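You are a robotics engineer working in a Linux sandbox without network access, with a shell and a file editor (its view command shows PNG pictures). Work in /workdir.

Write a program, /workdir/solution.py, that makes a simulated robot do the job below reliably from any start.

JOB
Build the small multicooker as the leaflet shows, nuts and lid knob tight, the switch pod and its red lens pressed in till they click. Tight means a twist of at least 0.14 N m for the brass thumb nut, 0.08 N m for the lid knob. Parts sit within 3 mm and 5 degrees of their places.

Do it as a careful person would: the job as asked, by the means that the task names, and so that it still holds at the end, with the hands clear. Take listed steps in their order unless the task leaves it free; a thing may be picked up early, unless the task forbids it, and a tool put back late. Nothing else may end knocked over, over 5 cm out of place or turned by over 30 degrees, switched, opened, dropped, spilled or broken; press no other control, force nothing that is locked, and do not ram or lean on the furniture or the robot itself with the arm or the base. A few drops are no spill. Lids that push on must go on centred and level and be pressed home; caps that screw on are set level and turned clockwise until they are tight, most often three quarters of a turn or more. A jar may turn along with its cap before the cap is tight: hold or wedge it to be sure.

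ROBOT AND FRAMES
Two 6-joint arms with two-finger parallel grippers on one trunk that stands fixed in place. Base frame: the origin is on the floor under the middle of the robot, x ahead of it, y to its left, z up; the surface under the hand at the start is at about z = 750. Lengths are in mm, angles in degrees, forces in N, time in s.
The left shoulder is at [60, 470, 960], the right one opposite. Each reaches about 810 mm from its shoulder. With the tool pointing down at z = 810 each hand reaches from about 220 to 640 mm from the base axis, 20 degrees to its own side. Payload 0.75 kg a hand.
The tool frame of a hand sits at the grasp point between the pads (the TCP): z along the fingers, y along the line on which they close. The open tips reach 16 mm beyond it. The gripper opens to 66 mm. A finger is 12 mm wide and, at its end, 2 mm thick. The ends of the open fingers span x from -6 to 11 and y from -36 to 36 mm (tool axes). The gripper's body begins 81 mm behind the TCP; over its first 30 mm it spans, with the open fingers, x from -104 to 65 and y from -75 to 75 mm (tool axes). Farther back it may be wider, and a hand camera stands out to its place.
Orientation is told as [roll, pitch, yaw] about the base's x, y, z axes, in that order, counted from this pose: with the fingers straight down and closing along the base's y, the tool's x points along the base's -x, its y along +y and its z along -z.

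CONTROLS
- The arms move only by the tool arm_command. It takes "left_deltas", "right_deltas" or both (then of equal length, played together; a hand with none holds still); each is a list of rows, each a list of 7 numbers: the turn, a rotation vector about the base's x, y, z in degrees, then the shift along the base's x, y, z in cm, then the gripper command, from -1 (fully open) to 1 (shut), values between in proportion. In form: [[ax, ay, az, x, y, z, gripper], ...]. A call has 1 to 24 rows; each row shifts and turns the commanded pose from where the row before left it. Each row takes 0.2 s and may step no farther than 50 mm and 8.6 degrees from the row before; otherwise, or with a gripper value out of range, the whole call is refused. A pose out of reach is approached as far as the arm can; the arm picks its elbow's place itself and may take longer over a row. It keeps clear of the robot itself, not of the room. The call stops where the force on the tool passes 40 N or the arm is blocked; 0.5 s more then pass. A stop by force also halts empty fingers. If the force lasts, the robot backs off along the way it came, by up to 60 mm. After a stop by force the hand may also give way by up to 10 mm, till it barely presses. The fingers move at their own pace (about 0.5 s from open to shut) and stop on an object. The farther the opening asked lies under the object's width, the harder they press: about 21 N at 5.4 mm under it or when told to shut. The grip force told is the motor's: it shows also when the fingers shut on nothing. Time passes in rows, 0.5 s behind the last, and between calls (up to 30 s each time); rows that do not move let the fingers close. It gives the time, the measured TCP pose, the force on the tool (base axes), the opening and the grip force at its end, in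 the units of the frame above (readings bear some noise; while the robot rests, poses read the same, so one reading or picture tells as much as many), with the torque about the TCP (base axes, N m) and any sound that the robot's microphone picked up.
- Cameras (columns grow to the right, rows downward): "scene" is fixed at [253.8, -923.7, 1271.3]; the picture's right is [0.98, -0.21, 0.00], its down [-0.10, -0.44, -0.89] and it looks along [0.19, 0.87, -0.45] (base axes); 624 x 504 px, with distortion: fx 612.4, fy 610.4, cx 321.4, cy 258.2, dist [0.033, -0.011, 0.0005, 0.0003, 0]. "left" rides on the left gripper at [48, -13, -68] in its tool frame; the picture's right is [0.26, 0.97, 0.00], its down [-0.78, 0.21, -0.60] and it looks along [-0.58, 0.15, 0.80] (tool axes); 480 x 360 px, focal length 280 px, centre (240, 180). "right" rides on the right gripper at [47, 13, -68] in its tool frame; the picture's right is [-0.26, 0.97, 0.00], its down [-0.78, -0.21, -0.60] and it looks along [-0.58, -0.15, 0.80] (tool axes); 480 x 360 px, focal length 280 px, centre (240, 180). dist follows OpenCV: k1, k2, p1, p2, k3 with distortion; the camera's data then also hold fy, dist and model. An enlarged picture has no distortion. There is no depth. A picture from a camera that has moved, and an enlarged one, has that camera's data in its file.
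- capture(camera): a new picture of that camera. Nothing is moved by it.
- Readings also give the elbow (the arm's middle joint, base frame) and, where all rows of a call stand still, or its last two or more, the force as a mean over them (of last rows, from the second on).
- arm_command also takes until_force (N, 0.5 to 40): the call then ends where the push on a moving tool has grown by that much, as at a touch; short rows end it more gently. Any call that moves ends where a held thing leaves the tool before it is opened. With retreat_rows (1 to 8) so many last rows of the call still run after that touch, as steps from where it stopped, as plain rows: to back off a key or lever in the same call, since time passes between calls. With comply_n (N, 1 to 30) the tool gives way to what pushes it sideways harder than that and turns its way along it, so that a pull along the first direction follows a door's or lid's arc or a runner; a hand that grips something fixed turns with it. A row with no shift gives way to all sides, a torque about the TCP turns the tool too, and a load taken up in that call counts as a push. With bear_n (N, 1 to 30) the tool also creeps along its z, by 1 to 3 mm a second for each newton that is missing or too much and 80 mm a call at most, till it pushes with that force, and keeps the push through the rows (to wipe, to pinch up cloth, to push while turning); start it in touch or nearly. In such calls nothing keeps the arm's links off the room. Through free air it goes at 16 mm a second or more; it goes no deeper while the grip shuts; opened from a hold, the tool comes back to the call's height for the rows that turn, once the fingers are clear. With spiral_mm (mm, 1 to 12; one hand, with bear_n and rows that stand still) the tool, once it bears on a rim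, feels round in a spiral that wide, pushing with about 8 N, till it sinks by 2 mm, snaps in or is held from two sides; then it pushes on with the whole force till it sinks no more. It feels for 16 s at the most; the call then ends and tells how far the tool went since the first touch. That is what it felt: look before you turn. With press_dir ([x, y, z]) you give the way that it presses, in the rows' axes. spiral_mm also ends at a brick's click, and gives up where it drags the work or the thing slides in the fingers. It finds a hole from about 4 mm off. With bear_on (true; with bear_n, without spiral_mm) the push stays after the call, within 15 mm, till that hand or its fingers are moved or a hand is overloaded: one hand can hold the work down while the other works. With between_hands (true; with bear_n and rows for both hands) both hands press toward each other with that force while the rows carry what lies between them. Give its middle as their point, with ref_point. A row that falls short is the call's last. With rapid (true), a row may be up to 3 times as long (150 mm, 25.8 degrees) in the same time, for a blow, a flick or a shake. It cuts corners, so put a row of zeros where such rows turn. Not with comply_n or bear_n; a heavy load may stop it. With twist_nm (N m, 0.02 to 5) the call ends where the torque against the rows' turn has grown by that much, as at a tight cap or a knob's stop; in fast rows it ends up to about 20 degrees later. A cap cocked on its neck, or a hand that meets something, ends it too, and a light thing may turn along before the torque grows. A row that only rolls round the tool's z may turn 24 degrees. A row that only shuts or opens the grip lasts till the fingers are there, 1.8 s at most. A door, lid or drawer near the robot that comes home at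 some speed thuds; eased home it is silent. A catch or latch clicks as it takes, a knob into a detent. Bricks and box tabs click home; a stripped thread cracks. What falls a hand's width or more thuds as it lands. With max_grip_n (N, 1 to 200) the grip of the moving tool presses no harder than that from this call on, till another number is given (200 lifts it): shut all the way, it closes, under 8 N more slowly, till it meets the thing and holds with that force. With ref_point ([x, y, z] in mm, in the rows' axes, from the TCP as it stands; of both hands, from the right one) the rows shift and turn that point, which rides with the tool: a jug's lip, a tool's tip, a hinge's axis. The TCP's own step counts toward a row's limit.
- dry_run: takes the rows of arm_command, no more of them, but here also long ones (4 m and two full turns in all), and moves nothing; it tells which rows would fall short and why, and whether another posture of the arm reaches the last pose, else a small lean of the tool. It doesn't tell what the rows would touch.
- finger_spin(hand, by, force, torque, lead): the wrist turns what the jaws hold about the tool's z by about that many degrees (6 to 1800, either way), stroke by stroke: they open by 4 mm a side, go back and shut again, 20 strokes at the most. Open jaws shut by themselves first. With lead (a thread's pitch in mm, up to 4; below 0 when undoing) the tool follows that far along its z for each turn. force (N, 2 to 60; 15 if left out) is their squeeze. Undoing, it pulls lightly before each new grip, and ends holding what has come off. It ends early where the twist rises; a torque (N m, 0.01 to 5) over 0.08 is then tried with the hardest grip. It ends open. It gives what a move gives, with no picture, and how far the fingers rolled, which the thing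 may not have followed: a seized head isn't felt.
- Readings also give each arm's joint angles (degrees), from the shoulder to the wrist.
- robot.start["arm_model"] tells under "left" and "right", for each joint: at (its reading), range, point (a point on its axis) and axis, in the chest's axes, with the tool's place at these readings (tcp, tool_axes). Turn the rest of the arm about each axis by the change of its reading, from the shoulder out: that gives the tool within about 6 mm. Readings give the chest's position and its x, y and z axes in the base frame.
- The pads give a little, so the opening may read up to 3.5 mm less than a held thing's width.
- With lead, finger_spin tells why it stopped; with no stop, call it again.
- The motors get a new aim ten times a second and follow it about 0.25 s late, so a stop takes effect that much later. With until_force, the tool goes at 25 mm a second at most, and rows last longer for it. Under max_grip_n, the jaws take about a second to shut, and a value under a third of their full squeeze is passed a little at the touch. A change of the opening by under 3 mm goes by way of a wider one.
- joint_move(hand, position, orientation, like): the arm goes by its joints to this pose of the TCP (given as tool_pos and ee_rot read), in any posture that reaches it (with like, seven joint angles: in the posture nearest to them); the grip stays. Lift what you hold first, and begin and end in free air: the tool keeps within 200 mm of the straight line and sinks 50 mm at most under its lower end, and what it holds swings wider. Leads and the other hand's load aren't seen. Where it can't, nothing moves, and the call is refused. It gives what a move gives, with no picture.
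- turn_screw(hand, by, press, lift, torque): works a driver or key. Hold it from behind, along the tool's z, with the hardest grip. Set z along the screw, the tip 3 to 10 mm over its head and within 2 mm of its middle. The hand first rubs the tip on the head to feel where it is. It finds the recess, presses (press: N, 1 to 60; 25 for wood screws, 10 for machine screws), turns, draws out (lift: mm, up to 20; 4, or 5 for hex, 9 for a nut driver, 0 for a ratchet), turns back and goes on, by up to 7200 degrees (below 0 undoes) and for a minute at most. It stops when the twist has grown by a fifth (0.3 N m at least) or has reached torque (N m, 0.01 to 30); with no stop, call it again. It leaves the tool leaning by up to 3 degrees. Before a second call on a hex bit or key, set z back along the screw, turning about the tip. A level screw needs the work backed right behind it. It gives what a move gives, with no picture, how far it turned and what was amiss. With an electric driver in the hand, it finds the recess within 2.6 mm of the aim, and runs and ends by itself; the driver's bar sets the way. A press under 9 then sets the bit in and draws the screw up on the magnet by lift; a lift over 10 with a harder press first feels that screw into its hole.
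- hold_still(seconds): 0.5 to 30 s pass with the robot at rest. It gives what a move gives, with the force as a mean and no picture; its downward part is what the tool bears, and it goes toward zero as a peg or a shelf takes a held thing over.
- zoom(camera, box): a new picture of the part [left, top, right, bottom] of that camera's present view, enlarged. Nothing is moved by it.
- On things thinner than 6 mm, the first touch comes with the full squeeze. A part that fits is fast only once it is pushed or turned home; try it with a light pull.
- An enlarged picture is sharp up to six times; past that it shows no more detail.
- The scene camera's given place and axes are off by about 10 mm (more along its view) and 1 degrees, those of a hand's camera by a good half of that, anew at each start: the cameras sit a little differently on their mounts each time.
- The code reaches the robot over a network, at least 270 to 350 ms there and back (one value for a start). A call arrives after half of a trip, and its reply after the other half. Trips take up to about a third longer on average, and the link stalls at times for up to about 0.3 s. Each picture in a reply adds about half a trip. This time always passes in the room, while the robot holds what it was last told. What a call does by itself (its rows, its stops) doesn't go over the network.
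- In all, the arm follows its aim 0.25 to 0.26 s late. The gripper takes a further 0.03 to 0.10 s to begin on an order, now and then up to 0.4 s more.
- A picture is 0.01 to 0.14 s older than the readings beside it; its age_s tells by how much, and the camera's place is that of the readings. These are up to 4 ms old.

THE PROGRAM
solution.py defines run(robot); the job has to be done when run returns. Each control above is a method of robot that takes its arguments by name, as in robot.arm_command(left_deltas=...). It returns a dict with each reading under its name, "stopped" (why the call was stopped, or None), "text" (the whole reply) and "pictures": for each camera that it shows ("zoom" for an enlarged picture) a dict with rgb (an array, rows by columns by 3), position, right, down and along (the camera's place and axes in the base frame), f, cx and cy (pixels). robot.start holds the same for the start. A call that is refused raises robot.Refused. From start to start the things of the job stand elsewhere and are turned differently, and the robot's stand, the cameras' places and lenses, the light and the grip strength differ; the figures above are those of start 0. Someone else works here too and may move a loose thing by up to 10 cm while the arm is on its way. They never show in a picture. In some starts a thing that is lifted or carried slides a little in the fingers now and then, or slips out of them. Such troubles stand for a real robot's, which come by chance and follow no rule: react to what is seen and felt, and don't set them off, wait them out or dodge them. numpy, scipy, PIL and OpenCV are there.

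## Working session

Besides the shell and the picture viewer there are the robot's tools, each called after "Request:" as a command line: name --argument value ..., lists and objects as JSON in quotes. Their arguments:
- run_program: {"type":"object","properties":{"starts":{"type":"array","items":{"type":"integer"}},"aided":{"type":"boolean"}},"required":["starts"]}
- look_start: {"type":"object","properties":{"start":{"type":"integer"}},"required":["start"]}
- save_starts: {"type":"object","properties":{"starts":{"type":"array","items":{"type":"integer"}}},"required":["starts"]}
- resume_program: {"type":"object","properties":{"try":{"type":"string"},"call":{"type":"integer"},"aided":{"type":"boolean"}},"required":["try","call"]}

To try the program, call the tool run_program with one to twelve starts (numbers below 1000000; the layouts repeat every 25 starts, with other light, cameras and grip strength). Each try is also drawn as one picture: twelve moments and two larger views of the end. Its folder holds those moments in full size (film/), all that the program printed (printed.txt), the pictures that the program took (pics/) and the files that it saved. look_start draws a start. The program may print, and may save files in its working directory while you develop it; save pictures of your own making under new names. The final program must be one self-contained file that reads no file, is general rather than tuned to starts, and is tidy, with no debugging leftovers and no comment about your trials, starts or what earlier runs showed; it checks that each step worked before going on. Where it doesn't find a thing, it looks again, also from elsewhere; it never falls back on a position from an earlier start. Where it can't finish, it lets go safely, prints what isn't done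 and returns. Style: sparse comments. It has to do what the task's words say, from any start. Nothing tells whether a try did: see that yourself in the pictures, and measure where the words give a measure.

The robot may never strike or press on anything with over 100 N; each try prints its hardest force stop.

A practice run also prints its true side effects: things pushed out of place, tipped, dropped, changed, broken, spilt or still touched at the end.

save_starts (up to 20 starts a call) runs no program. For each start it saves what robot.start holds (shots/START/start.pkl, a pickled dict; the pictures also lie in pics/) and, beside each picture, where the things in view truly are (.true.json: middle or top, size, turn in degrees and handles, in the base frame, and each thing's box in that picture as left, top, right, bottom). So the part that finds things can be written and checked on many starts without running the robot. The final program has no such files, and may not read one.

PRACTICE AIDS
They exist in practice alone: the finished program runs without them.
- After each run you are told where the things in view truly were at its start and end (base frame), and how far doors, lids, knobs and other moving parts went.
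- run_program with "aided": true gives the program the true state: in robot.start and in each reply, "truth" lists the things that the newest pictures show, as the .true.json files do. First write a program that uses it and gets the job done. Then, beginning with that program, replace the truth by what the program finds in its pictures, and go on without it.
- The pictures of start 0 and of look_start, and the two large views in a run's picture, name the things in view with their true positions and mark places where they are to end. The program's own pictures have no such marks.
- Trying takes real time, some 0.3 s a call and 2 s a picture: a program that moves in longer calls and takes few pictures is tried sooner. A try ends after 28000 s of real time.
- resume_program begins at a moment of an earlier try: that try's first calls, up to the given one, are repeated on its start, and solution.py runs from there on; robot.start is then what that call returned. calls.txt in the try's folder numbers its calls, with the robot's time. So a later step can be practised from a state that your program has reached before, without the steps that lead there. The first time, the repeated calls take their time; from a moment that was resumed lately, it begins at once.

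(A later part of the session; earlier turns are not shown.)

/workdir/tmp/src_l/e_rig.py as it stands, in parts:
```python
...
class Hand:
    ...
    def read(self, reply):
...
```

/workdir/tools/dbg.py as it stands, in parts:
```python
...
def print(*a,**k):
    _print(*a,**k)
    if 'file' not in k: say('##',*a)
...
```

Request:
run_program --starts '[150,152,159,162,163,165,166,167,169,171,172,173]'

```text
start 150: the program ran to its end; ended at 1610 s after 896 calls; force stops 0; side effects: none; picture: runs/052_start150/film.png
truly, at the start (base frame, mm): ceramic spacer middle [336.0, 174.0, 769.0], turned -58.0 degrees; ceramic spacer middle [300.0, 142.0, 769.0], turned -96.0 degrees; ceramic spacer middle [590.0, 161.0, 769.0], turned 115.0 degrees; coil spring middle [495.0, 175.0, 770.0], turned 6.0 degrees; heating plate middle [348.0, 380.0, 769.0], turned -90.0 degrees; round thermostat middle [387.0, 153.0, 774.0], turned 61.0 degrees; cooker shell middle [535.0, 332.0, 806.0], turned -90.0 degrees; small black pot middle [557.0, -160.0, 800.0], turned -166.0 degrees; steel lid middle [337.0, -390.0, 782.0], turned -115.0 degrees; drip cup middle [594.0, -439.0, 768.0], turned -92.0 degrees; paddle holder middle [613.0, -385.0, 785.0], turned -19.0 degrees; rice paddle middle [593.0, 29.0, 829.0], turned -90.0 degrees; brass thumb nut middle [430.0, -95.0, 771.0], turned 12.0 degrees; brass thumb nut middle [288.0, 22.0, 771.0], turned -64.0 degrees; brass thumb nut middle [406.0, -258.0, 771.0], turned 176.0 degrees; switch pod middle [596.0, -304.0, 785.0], turned -12.0 degrees
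truly, at the end (base frame, mm): cooker shell middle [406.0, 110.0, 826.0], turned -84.0 degrees; small black pot middle [407.0, 108.0, 848.0], turned -88.0 degrees; steel lid middle [406.0, 108.0, 900.0], turned 26.0 degrees; paddle holder middle [416.0, 5.0, 837.0], turned 96.0 degrees; rice paddle middle [417.0, 4.0, 885.0], turned 5.0 degrees; switch pod middle [295.0, 96.0, 797.0], turned -84.0 degrees; pilot lens middle [298.0, 97.0, 825.0], turned 173.0 degrees; lid knob middle [406.0, 108.0, 925.0], turned 60.0 degrees
The multicooker is built.

start 152: the program ran to its end; ended at 1708 s after 942 calls; force stops 0; side effects: none; picture: runs/052_start152/film.png
truly, at the start (base frame, mm): ceramic spacer middle [358.0, 261.0, 769.0], turned -90.0 degrees; ceramic spacer middle [415.0, 278.0, 769.0], turned 120.0 degrees; ceramic spacer middle [304.0, 196.0, 769.0], turned 47.0 degrees; coil spring middle [475.0, 236.0, 770.0], turned 179.0 degrees; heating plate middle [298.0, 439.0, 769.0], turned -170.0 degrees; round thermostat middle [207.0, 250.0, 762.0], turned 100.0 degrees; cooker shell middle [517.0, 446.0, 806.0], turned -113.0 degrees; small black pot middle [536.0, -100.0, 800.0], turned 6.0 degrees; steel lid middle [305.0, -342.0, 782.0], turned 114.0 degrees; drip cup middle [619.0, -265.0, 768.0], turned 25.0 degrees; paddle holder middle [607.0, -322.0, 779.0], turned -116.0 degrees; rice paddle middle [543.0, 79.0, 829.0], turned -90.0 degrees; brass thumb nut middle [369.0, -98.0, 771.0], turned -170.0 degrees; brass thumb nut middle [201.0, -4.0, 759.0], turned 92.0 degrees; brass thumb nut middle [205.0, 81.0, 759.0], turned -119.0 degrees; switch pod middle [452.0, -244.0, 785.0], turned -112.0 degrees
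truly, at the end (base frame, mm): cooker shell middle [361.0, 129.0, 826.0], turned -107.0 degrees; small black pot middle [361.0, 126.0, 848.0], turned -143.0 degrees; steel lid middle [361.0, 126.0, 900.0], turned 123.0 degrees; paddle holder middle [331.0, 29.0, 837.0], turned -107.0 degrees; rice paddle middle [330.0, 26.0, 885.0], turned -16.0 degrees; switch pod middle [255.0, 161.0, 797.0], turned -108.0 degrees; pilot lens middle [258.0, 160.0, 825.0], turned -154.0 degrees; lid knob middle [361.0, 126.0, 925.0], turned -93.0 degrees
Setback: stopped in row 8 (left hand): the held thing left the tool; the commanded pose is now the measured one
Setback: the paddle is not on its seat
The multicooker is built.

start 159: the program ran to its end; ended at 1844 s after 1039 calls; force stops 0; side effects: none; picture: runs/052_start159/film.png
truly, at the start (base frame, mm): ceramic spacer middle [513.0, 270.0, 769.0], turned -113.0 degrees; ceramic spacer middle [352.0, -9.0, 757.0], turned 27.0 degrees; ceramic spacer middle [360.0, -130.0, 757.0], turned 176.0 degrees; coil spring middle [341.0, 296.0, 758.0], turned -162.0 degrees; heating plate middle [423.0, 437.0, 769.0], turned 174.0 degrees; round thermostat middle [665.0, -34.0, 774.0], turned 18.0 degrees; cooker shell middle [702.0, 391.0, 806.0], turned -165.0 degrees; small black pot middle [657.0, -176.0, 800.0], turned -169.0 degrees; steel lid middle [459.0, -361.0, 782.0], turned -87.0 degrees; drip cup middle [645.0, -362.0, 780.0], turned 92.0 degrees; paddle holder middle [695.0, -408.0, 785.0], turned 12.0 degrees; rice paddle middle [693.0, 29.0, 829.0], turned -90.0 degrees; brass thumb nut middle [398.0, -231.0, 771.0], turned 43.0 degrees; brass thumb nut middle [347.0, -176.0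, 759.0], turned 176.0 degrees; brass thumb nut middle [354.0, -232.0, 759.0], turned -62.0 degrees; switch pod middle [607.0, -448.0, 773.0], turned -75.0 degrees
truly, at the end (base frame, mm): cooker shell middle [465.0, -169.0, 826.0], turned -119.0 degrees; small black pot middle [465.0, -171.0, 848.0], turned -147.0 degrees; steel lid middle [465.0, -171.0, 900.0], turned -105.0 degrees; paddle holder middle [414.0, -259.0, 837.0], turned 61.0 degrees; rice paddle middle [413.0, -258.0, 885.0], turned -29.0 degrees; switch pod middle [367.0, -116.0, 797.0], turned -120.0 degrees; pilot lens middle [370.0, -118.0, 825.0], turned 45.0 degrees; lid knob middle [465.0, -171.0, 925.0], turned -3.0 degrees
The multicooker is built.

start 162: the program ran to its end; ended at 1992 s after 1115 calls; force stops 0; side effects: none; picture: runs/052_start162/film.png
truly, at the start (base frame, mm): ceramic spacer middle [605.0, 173.0, 769.0], turned -169.0 degrees; ceramic spacer middle [508.0, 272.0, 769.0], turned 28.0 degrees; ceramic spacer middle [381.0, 77.0, 769.0], turned -115.0 degrees; coil spring middle [354.0, 247.0, 758.0], turned -61.0 degrees; heating plate middle [420.0, 442.0, 769.0], turned -113.0 degrees; round thermostat middle [423.0, 246.0, 774.0], turned 25.0 degrees; cooker shell middle [685.0, 398.0, 806.0], turned -111.0 degrees; small black pot middle [640.0, -175.0, 800.0], turned -90.0 degrees; steel lid middle [433.0, -424.0, 780.0], turned -28.0 degrees; drip cup middle [763.0, -291.0, 762.0], turned 2.0 degrees; paddle holder middle [608.0, -432.0, 773.0], turned -95.0 degrees; rice paddle middle [693.0, 29.0, 829.0], turned -90.0 degrees; brass thumb nut middle [373.0, -255.0, 771.0], turned -154.0 degrees; brass thumb nut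 middle [371.0, -25.0, 771.0], turned 11.0 degrees; brass thumb nut middle [376.0, -155.0, 771.0], turned 72.0 degrees; switch pod middle [533.0, -136.0, 785.0], turned -98.0 degrees
truly, at the end (base frame, mm): cooker shell middle [454.0, -147.0, 826.0], turned -115.0 degrees; small black pot middle [453.0, -149.0, 848.0], turned -112.0 degrees; steel lid middle [453.0, -149.0, 900.0], turned -180.0 degrees; paddle holder middle [409.0, -242.0, 837.0], turned -115.0 degrees; rice paddle middle [409.0, -244.0, 885.0], turned -24.0 degrees; lid knob middle [453.0, -149.0, 925.0], turned 21.0 degrees
Setback: the fingers missed the spacer
Setback: no hand can take the cup to its place
The multicooker is built.

start 163: the program ran to its end; ended at 1666 s after 952 calls; force stops 0; side effects: none; picture: runs/052_start163/film.png
truly, at the start (base frame, mm): ceramic spacer middle [276.0, -94.0, 769.0], turned -103.0 degrees; ceramic spacer middle [332.0, 37.0, 769.0], turned 127.0 degrees; ceramic spacer middle [260.0, -57.0, 757.0], turned -61.0 degrees; coil spring middle [298.0, 129.0, 770.0], turned 28.0 degrees; heating plate middle [332.0, 280.0, 769.0], turned -14.0 degrees; round thermostat middle [391.0, 116.0, 774.0], turned -106.0 degrees; cooker shell middle [564.0, 242.0, 806.0], turned 79.0 degrees; small black pot middle [540.0, -325.0, 800.0], turned -90.0 degrees; steel lid middle [345.0, -535.0, 782.0], turned -139.0 degrees; drip cup middle [619.0, -517.0, 780.0], turned 51.0 degrees; paddle holder middle [643.0, -349.0, 773.0], turned 179.0 degrees; rice paddle middle [593.0, -121.0, 829.0], turned -90.0 degrees; brass thumb nut middle [281.0, -157.0, 771.0], turned 157.0 degrees; brass thumb nut middle [289.0, -208.0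, 771.0], turned 25.0 degrees; brass thumb nut middle [295.0, -265.0, 771.0], turned 112.0 degrees; switch pod middle [349.0, -329.0, 785.0], turned 169.0 degrees
truly, at the end (base frame, mm): cooker shell middle [396.0, -168.0, 826.0], turned -96.0 degrees; small black pot middle [397.0, -170.0, 848.0], turned -56.0 degrees; steel lid middle [396.0, -170.0, 900.0], turned -102.0 degrees; paddle holder middle [385.0, -271.0, 837.0], turned -96.0 degrees; rice paddle middle [386.0, -272.0, 885.0], turned -6.0 degrees; switch pod middle [285.0, -159.0, 797.0], turned -96.0 degrees; pilot lens middle [288.0, -159.0, 825.0], turned 63.0 degrees; lid knob middle [396.0, -170.0, 925.0], turned -176.0 degrees; cooker base middle [375.0, -168.0, 785.0], turned -96.0 degrees
Setback: the shell has slid in the fingers
Setback: the shell is not on its seat
Setback: the shell is not on its seat
Setback: the shell is not on its seat
The multicooker is built.

start 165: the program ran to its end; ended at 1649 s after 905 calls; force stops 0; side effects: none; picture: runs/052_start165/film.png
truly, at the start (base frame, mm): ceramic spacer middle [513.0, 102.0, 769.0], turned -55.0 degrees; ceramic spacer middle [626.0, 85.0, 769.0], turned 119.0 degrees; ceramic spacer middle [283.0, -238.0, 769.0], turned 100.0 degrees; coil spring middle [251.0, 87.0, 758.0], turned -170.0 degrees; heating plate middle [316.0, 336.0, 769.0], turned -103.0 degrees; round thermostat middle [250.0, 1.0, 766.0], turned -88.0 degrees; cooker shell middle [583.0, 317.0, 805.0], turned -41.0 degrees; small black pot middle [554.0, -284.0, 800.0], turned 100.0 degrees; steel lid middle [347.0, -522.0, 781.0], turned -128.0 degrees; drip cup middle [521.0, -436.0, 780.0], turned 6.0 degrees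; paddle holder middle [607.0, -465.0, 785.0], turned -120.0 degrees; rice paddle middle [593.0, -71.0, 829.0], turned -90.0 degrees; brass thumb nut middle [417.0, -296.0, 771.0], turned -154.0 degrees; brass thumb nut middle [344.0, -328.0, 771.0], turned 25.0 degrees; brass thumb nut middle [251.0, -329.0, 760.0], turned -95.0 degrees; switch pod middle [584.0, -537.0, 779.0], turned 60.0 degrees
truly, at the end (base frame, mm): ceramic spacer middle [451.0, -115.0, 789.0], turned -56.0 degrees; ceramic spacer middle [359.0, -46.0, 789.0], turned -114.0 degrees; heating plate middle [377.0, -118.0, 803.0], turned 144.0 degrees; round thermostat middle [385.0, -109.0, 798.0], turned -75.0 degrees; cooker shell middle [386.0, -106.0, 826.0], turned -96.0 degrees; small black pot middle [388.0, -106.0, 848.0], turned -154.0 degrees; steel lid middle [387.0, -107.0, 900.0], turned -73.0 degrees; paddle holder middle [374.0, -210.0, 837.0], turned -97.0 degrees; rice paddle middle [373.0, -211.0, 885.0], turned -9.0 degrees; brass thumb nut middle [451.0, -115.0, 810.0], turned -114.0 degrees; brass thumb nut middle [359.0, -47.0, 810.0], turned -88.0 degrees; switch pod middle [275.0, -95.0, 797.0], turned -97.0 degrees; pilot lens middle [278.0, -95.0, 825.0], turned 94.0 degrees; lid knob middle [387.0, -107.0, 925.0], turned -61.0 degrees
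The multicooker is built.

start 166: the program ran to its end; ended at 2037 s after 1122 calls; force stops 0; side effects: none; picture: runs/052_start166/film.png
truly, at the start (base frame, mm): ceramic spacer middle [307.0, 153.0, 757.0], turned 88.0 degrees; ceramic spacer middle [468.0, -129.0, 769.0], turned -148.0 degrees; ceramic spacer middle [484.0, 104.0, 769.0], turned -45.0 degrees; coil spring middle [463.0, 231.0, 770.0], turned -31.0 degrees; heating plate middle [372.0, 370.0, 769.0], turned -127.0 degrees; round thermostat middle [576.0, 111.0, 774.0], turned 169.0 degrees; cooker shell middle [585.0, 282.0, 806.0], turned -90.0 degrees; small black pot middle [642.0, -206.0, 800.0], turned -10.0 degrees; steel lid middle [371.0, -471.0, 779.0], turned 5.0 degrees; drip cup middle [601.0, -506.0, 768.0], turned -41.0 degrees; paddle holder middle [414.0, -233.0, 785.0], turned 171.0 degrees; rice paddle middle [643.0, -21.0, 829.0], turned -90.0 degrees; brass thumb nut middle [302.0, -132.0, 759.0], turned 139.0 degrees; brass thumb nut middle [352.0, -151.0, 771.0], turned 127.0 degrees; brass thumb nut middle [448.0, -356.0, 771.0], turned 80.0 degrees; switch pod middle [546.0, -436.0, 785.0], turned 79.0 degrees
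truly, at the end (base frame, mm): heating plate middle [438.0, -105.0, 803.0], turned -110.0 degrees; cooker shell middle [426.0, -100.0, 826.0], turned -110.0 degrees; small black pot middle [427.0, -102.0, 848.0], turned -8.0 degrees; steel lid middle [426.0, -102.0, 900.0], turned -142.0 degrees; drip cup middle [461.0, -6.0, 832.0], turned -110.0 degrees; paddle holder middle [392.0, -199.0, 837.0], turned -110.0 degrees; rice paddle middle [392.0, -201.0, 885.0], turned -21.0 degrees; brass thumb nut middle [414.0, -36.0, 810.0], turned 95.0 degrees; switch pod middle [321.0, -64.0, 797.0], turned -109.0 degrees; pilot lens middle [324.0, -65.0, 825.0], turned 57.0 degrees; lid knob middle [426.0, -102.0, 925.0], turned 156.0 degrees
Setback: the cup has slid in the fingers
Setback: the cup does not get nearer to its place
Setback: the cup does not get nearer to its place
Setback: the paddle is not on its seat
The multicooker is built.

start 167: the program ran to its end; ended at 1696 s after 935 calls; force stops 0; side effects: none; picture: runs/052_start167/film.png
truly, at the start (base frame, mm): ceramic spacer middle [241.0, 490.0, 757.0], turned -130.0 degrees; ceramic spacer middle [238.0, 241.0, 757.0], turned 89.0 degrees; ceramic spacer middle [262.0, -68.0, 757.0], turned 56.0 degrees; coil spring middle [256.0, 422.0, 763.0], turned 90.0 degrees; heating plate middle [354.0, 459.0, 769.0], turned -1.0 degrees; round thermostat middle [339.0, 286.0, 774.0], turned -157.0 degrees; cooker shell middle [568.0, 436.0, 806.0], turned -114.0 degrees; small black pot middle [579.0, -84.0, 800.0], turned -161.0 degrees; steel lid middle [359.0, -238.0, 782.0], turned -171.0 degrees; drip cup middle [617.0, -303.0, 780.0], turned 67.0 degrees; paddle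 holder middle [487.0, -225.0, 785.0], turned -83.0 degrees; rice paddle middle [593.0, 129.0, 829.0], turned -90.0 degrees; brass thumb nut middle [560.0, 148.0, 771.0], turned 54.0 degrees; brass thumb nut middle [370.0, -65.0, 771.0], turned 65.0 degrees; brass thumb nut middle [411.0, -119.0, 771.0], turned -117.0 degrees; switch pod middle [520.0, -359.0, 773.0], turned -51.0 degrees
truly, at the end (base frame, mm): cooker shell middle [402.0, 155.0, 826.0], turned -88.0 degrees; small black pot middle [403.0, 153.0, 848.0], turned -22.0 degrees; steel lid middle [402.0, 153.0, 900.0], turned 10.0 degrees; paddle holder middle [406.0, 51.0, 837.0], turned -88.0 degrees; rice paddle middle [406.0, 49.0, 885.0], turned 2.0 degrees; switch pod middle [290.0, 149.0, 797.0], turned -88.0 degrees; pilot lens middle [294.0, 149.0, 825.0], turned -85.0 degrees; lid knob middle [402.0, 153.0, 925.0], turned 112.0 degrees; cooker base middle [381.0, 151.0, 785.0], turned -88.0 degrees
Setback: stopped in row 11 (right hand): the held thing left the tool; the commanded pose is now the measured one
Setback: the fingers do not get round the cup
The multicooker is built.

start 169: the program ran to its end; ended at 1769 s after 1004 calls; force stops 0; side effects: none; picture: runs/052_start169/film.png
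truly, at the start (base frame, mm): ceramic spacer middle [521.0, 184.0, 769.0], turned 96.0 degrees; ceramic spacer middle [377.0, 150.0, 769.0], turned -164.0 degrees; ceramic spacer middle [348.0, -33.0, 757.0], turned -36.0 degrees; coil spring middle [662.0, 101.0, 770.0], turned 95.0 degrees; heating plate middle [411.0, 357.0, 769.0], turned -161.0 degrees; round thermostat middle [648.0, 156.0, 774.0], turned 145.0 degrees; cooker shell middle [625.0, 371.0, 806.0], turned 96.0 degrees; small black pot middle [687.0, -193.0, 800.0], turned 1.0 degrees; steel lid middle [450.0, -363.0, 782.0], turned 33.0 degrees; drip cup middle [520.0, -126.0, 780.0], turned -167.0 degrees; paddle holder middle [708.0, -392.0, 785.0], turned 135.0 degrees; rice paddle middle [693.0, 29.0, 829.0], turned -90.0 degrees; brass thumb nut middle [342.0, -96.0, 759.0], turned -173.0 degrees; brass thumb nut middle [610.0, -341.0, 771.0], turned -137.0 degrees; brass thumb nut middle [593.0, -385.0, 771.0], turned 73.0 degrees; switch pod middle [641.0, -444.0, 773.0], turned -97.0 degrees
truly, at the end (base frame, mm): cooker shell middle [484.0, -190.0, 832.0], turned -96.0 degrees; small black pot middle [495.0, -181.0, 849.0], turned -80.0 degrees; steel lid middle [471.0, -205.0, 910.0], turned -101.0 degrees; drip cup middle [652.0, -371.0, 780.0], turned 180.0 degrees; paddle holder middle [708.0, -392.0, 785.0], turned 135.0 degrees; rice paddle middle [694.0, 29.0, 829.0], turned -90.0 degrees; switch pod middle [359.0, -182.0, 797.0], turned -105.0 degrees; pilot lens middle [363.0, -183.0, 825.0], turned 123.0 degrees; lid knob middle [551.0, -439.0, 762.0], turned -156.0 degrees; cooker base middle [447.0, -204.0, 785.0], turned -104.0 degrees; cooker kit board middle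 [550.0, 30.0, 769.0], turned -90.0 degrees
Setback: the lid has slid in the fingers
Setback: the lid has slid in the fingers
Setback: the lid has slid in the fingers
Setback: the lid has slid in the fingers
Setback: the lid has slid in the fingers
Setback: the lid has slid in the fingers
Setback: the lid has slid in the fingers
Setback: the lid has slid in the fingers
Setback: the lid has slid in the fingers
Setback: the lid has slid in the fingers
Setback: the lid has slid in the fingers
Setback: stopped in row 1 (right hand): the held thing left the tool; the commanded pose is now the measured one
Setback: the lid has slid in the fingers
Setback: the lid has slid in the fingers
Not done: lid, knob, cup, holder, paddle (the lid has slid in the fingers)
Setback: no hand can take the lid to its place
Setback: no hand can take the lid to its place
Setback: no hand can take the lid to its place
Setback: no hand can take the lid to its place
Setback: no hand can take the lid to its place
Setback: no hand can take the lid to its place
Setback: no hand can take the lid to its place
Setback: no hand can take the lid to its place
Setback: no hand can take the lid to its place
Setback: no hand can take the lid to its place
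Setback: no hand can take the lid to its place
Setback: no hand can take the lid to its place
Setback: no hand can take the lid to its place
Setback: no hand can take the lid to its place
The hands are not parked (no hand can take the lid to its place)

start 171: the program ran to its end; ended at 1947 s after 1073 calls; force stops 0; side effects: none; picture: runs/052_start171/film.png
truly, at the start (base frame, mm): ceramic spacer middle [556.0, 32.0, 769.0], turned 157.0 degrees; ceramic spacer middle [250.0, -136.0, 757.0], turned 137.0 degrees; ceramic spacer middle [431.0, 300.0, 769.0], turned 20.0 degrees; coil spring middle [437.0, 348.0, 770.0], turned -81.0 degrees; heating plate middle [324.0, 353.0, 769.0], turned 77.0 degrees; round thermostat middle [276.0, 177.0, 774.0], turned -7.0 degrees; cooker shell middle [608.0, 214.0, 806.0], turned 89.0 degrees; small black pot middle [540.0, -275.0, 800.0], turned -90.0 degrees; steel lid middle [327.0, -433.0, 782.0], turned 24.0 degrees; drip cup middle [434.0, -214.0, 780.0], turned -25.0 degrees; paddle holder middle [600.0, -498.0, 785.0], turned -141.0 degrees; rice paddle middle [593.0, -71.0, 829.0], turned -90.0 degrees; brass thumb nut middle [391.0, 52.0, 771.0], turned -42.0 degrees; brass thumb nut middle [281.0, -178.0, 771.0], turned -75.0 degrees; brass thumb nut middle [253.0, -52.0, 760.0], turned 90.0 degrees; switch pod middle [681.0, -387.0, 773.0], turned 38.0 degrees
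truly, at the end (base frame, mm): cooker shell middle [412.0, -92.0, 826.0], turned -106.0 degrees; small black pot middle [413.0, -94.0, 848.0], turned -67.0 degrees; steel lid middle [412.0, -95.0, 900.0], turned 124.0 degrees; drip cup middle [440.0, 4.0, 832.0], turned 75.0 degrees; paddle holder middle [384.0, -193.0, 837.0], turned -105.0 degrees; rice paddle middle [385.0, -195.0, 885.0], turned -16.0 degrees; switch pod middle [303.0, -66.0, 797.0], turned -106.0 degrees; pilot lens middle [307.0, -67.0, 825.0], turned -79.0 degrees; lid knob middle [412.0, -95.0, 925.0], turned 69.0 degrees
Setback: the nut is upside down
The multicooker is built.

start 172: the program ran to its end; ended at 1959 s after 1070 calls; force stops 0; side effects: none; picture: runs/052_start172/film.png
truly, at the start (base frame, mm): ceramic spacer middle [271.0, 239.0, 769.0], turned 105.0 degrees; ceramic spacer middle [258.0, -57.0, 757.0], turned -92.0 degrees; ceramic spacer middle [257.0, 293.0, 757.0], turned 64.0 degrees; coil spring middle [431.0, 126.0, 770.0], turned -164.0 degrees; heating plate middle [292.0, 403.0, 769.0], turned 86.0 degrees; round thermostat middle [376.0, 187.0, 774.0], turned -22.0 degrees; cooker shell middle [586.0, 236.0, 806.0], turned 87.0 degrees; small black pot middle [556.0, -197.0, 800.0], turned -87.0 degrees; steel lid middle [327.0, -400.0, 782.0], turned -63.0 degrees; drip cup middle [399.0, -256.0, 780.0], turned 157.0 degrees; paddle holder middle [672.0, -254.0, 773.0], turned 24.0 degrees; rice paddle middle [593.0, -21.0, 829.0], turned -90.0 degrees; brass thumb nut middle [273.0, 80.0, 771.0], turned 127.0 degrees; brass thumb nut middle [452.0, -209.0, 771.0], turned 128.0 degrees; brass thumb nut middle [284.0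, -176.0, 771.0], turned 48.0 degrees; switch pod middle [661.0, -456.0, 768.0], turned 53.0 degrees
truly, at the end (base frame, mm): cooker shell middle [398.0, -122.0, 826.0], turned -111.0 degrees; small black pot middle [399.0, -123.0, 848.0], turned -90.0 degrees; steel lid middle [399.0, -124.0, 900.0], turned -101.0 degrees; drip cup middle [434.0, -28.0, 832.0], turned -113.0 degrees; paddle holder middle [360.0, -220.0, 837.0], turned 69.0 degrees; rice paddle middle [358.0, -220.0, 885.0], turned -19.0 degrees; switch pod middle [294.0, -86.0, 797.0], turned -110.0 degrees; pilot lens middle [297.0, -87.0, 825.0], turned -24.0 degrees; lid knob middle [399.0, -124.0, 925.0], turned 151.0 degrees
Setback: stopped in row 8 (left hand): the held thing left the tool; the commanded pose is now the measured one
Setback: the lid has slid in the fingers
Setback: stopped in row 15 (right hand): the held thing left the tool; the commanded pose is now the measured one
The multicooker is built.

start 173: the program ran to its end; ended at 1863 s after 991 calls; force stops 0; side effects: none; picture: runs/052_start173/film.png
truly, at the start (base frame, mm): ceramic spacer middle [505.0, 157.0, 769.0], turned 10.0 degrees; ceramic spacer middle [260.0, 182.0, 757.0], turned -87.0 degrees; ceramic spacer middle [363.0, 275.0, 769.0], turned 178.0 degrees; coil spring middle [252.0, 96.0, 758.0], turned -69.0 degrees; heating plate middle [343.0, 442.0, 769.0], turned -152.0 degrees; round thermostat middle [604.0, 130.0, 774.0], turned -51.0 degrees; cooker shell middle [535.0, 332.0, 806.0], turned -90.0 degrees; small black pot middle [540.0, -175.0, 800.0], turned -90.0 degrees; steel lid middle [598.0, -429.0, 778.0], turned 180.0 degrees; drip cup middle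 [679.0, -214.0, 768.0], turned -34.0 degrees; paddle holder middle [335.0, -147.0, 785.0], turned -180.0 degrees; rice paddle middle [593.0, 29.0, 829.0], turned -90.0 degrees; brass thumb nut middle [404.0, -94.0, 771.0], turned 134.0 degrees; brass thumb nut middle [414.0, -177.0, 771.0], turned -179.0 degrees; brass thumb nut middle [245.0, -83.0, 760.0], turned 86.0 degrees; switch pod middle [657.0, -315.0, 773.0], turned -171.0 degrees
truly, at the end (base frame, mm): cooker shell middle [421.0, 109.0, 826.0], turned -85.0 degrees; small black pot middle [421.0, 106.0, 848.0], turned -7.0 degrees; steel lid middle [422.0, 106.0, 900.0], turned -90.0 degrees; drip cup middle [413.0, 209.0, 832.0], turned -86.0 degrees; paddle holder middle [431.0, 6.0, 837.0], turned -85.0 degrees; rice paddle middle [433.0, 4.0, 885.0], turned 4.0 degrees; switch pod middle [310.0, 98.0, 797.0], turned -86.0 degrees; pilot lens middle [314.0, 99.0, 825.0], turned -95.0 degrees; lid knob middle [422.0, 106.0, 925.0], turned -15.0 degrees
Setback: stopped in row 8 (right hand): the held thing left the tool; the commanded pose is now the measured one
Setback: the fingers do not get round the nut
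The multicooker is built.
```

```bash
cd /workdir; cat > tmp/p.py <<'E'
import sys,glob,os,cv2,numpy as np
def pics(s):
    d='runs/%s'%s if '_' in str(s) else 'runs/052_start%s'%s
    fs=[f for f in sorted(glob.glob(d+'/pics/*.png'),key=lambda f:int(os.path.basename(f).split('_')[0])) if not os.path.basename(f).startswith('000')]
    cs=[int(l.split()[0]) for l in open(d+'/calls.txt') if l.split()[-1] in ('capture','zoom')]
    return list(zip(cs[::-1],fs[::-1]))[::-1]
def sheet(items,cols,name,k=1.):
    ims=[]
    for t,f in items:
        im=cv2.resize(cv2.imread(f),(int(480*k),int(360*k))); cv2.putText(im,str(t),(5,20),0,.6,(0,255,255),2); ims.append(im)
    ims+=[ims[0]*0]*(-len(ims)%cols); cv2.imwrite(name,np.vstack([np.hstack(ims[i:i+cols]) for i in range(0,len(ims),cols)]))
E
python - <<'E'
exec(open('tmp/p.py').read())
sheet([(s,pics(s)[-1][1]) for s in (150,152,159,162,163,165,166,167,171,172,173)],4,'tmp/m.png',.85)
P=pics(169); print(len(P),[c for c,_ in P[-90:]])
sheet(P[-66:-24],7,'tmp/m2.png',.55)
E
ls runs/052_start169 runs/052_start169/film; ls -l --time-style=full-iso runs/052_start*/printed.txt | awk '{print $7,$9}'
```

```text
269 [702, 703, 708, 709, 716, 717, 719, 725, 727, 729, 739, 741, 752, 754, 764, 766, 772, 774, 779, 781, 786, 788, 793, 795, 797, 799, 805, 809, 811, 813, 815, 821, 824, 825, 827, 835, 837, 839, 841, 847, 852, 854, 856, 858, 864, 866, 871, 875, 876, 878, 883, 885, 887, 889, 895, 900, 902, 904, 906, 912, 914, 916, 922, 926, 928, 930, 932, 938, 940, 942, 944, 950, 952, 954, 956, 961, 963, 965, 969, 970, 972, 977, 979, 981, 983, 988, 990, 992, 994, 999]
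runs/052_start169:
calls.txt
film
film.png
pics
printed.txt
solution.py

runs/052_start169/film:
00_0s.png
01_75s.png
02_111s.png
03_179s.png
04_282s.png
05_440s.png
06_603s.png
07_832s.png
08_1027s.png
09_1266s.png
10_1480s.png
11_1769s.png
18:04:50.974427304 runs/052_start150/printed.txt
18:08:11.114435746 runs/052_start152/printed.txt
18:06:30.022431482 runs/052_start159/printed.txt
18:14:25.570449113 runs/052_start162/printed.txt
18:07:52.910434978 runs/052_start163/printed.txt
18:04:56.878427553 runs/052_start165/printed.txt
18:13:56.610447891 runs/052_start166/printed.txt
18:05:12.786428224 runs/052_start167/printed.txt
18:12:21.592413114 runs/052_start169/printed.txt
18:11:39.887952726 runs/052_start171/printed.txt
18:13:43.726447348 runs/052_start172/printed.txt
18:07:18.298433518 runs/052_start173/printed.txt
```

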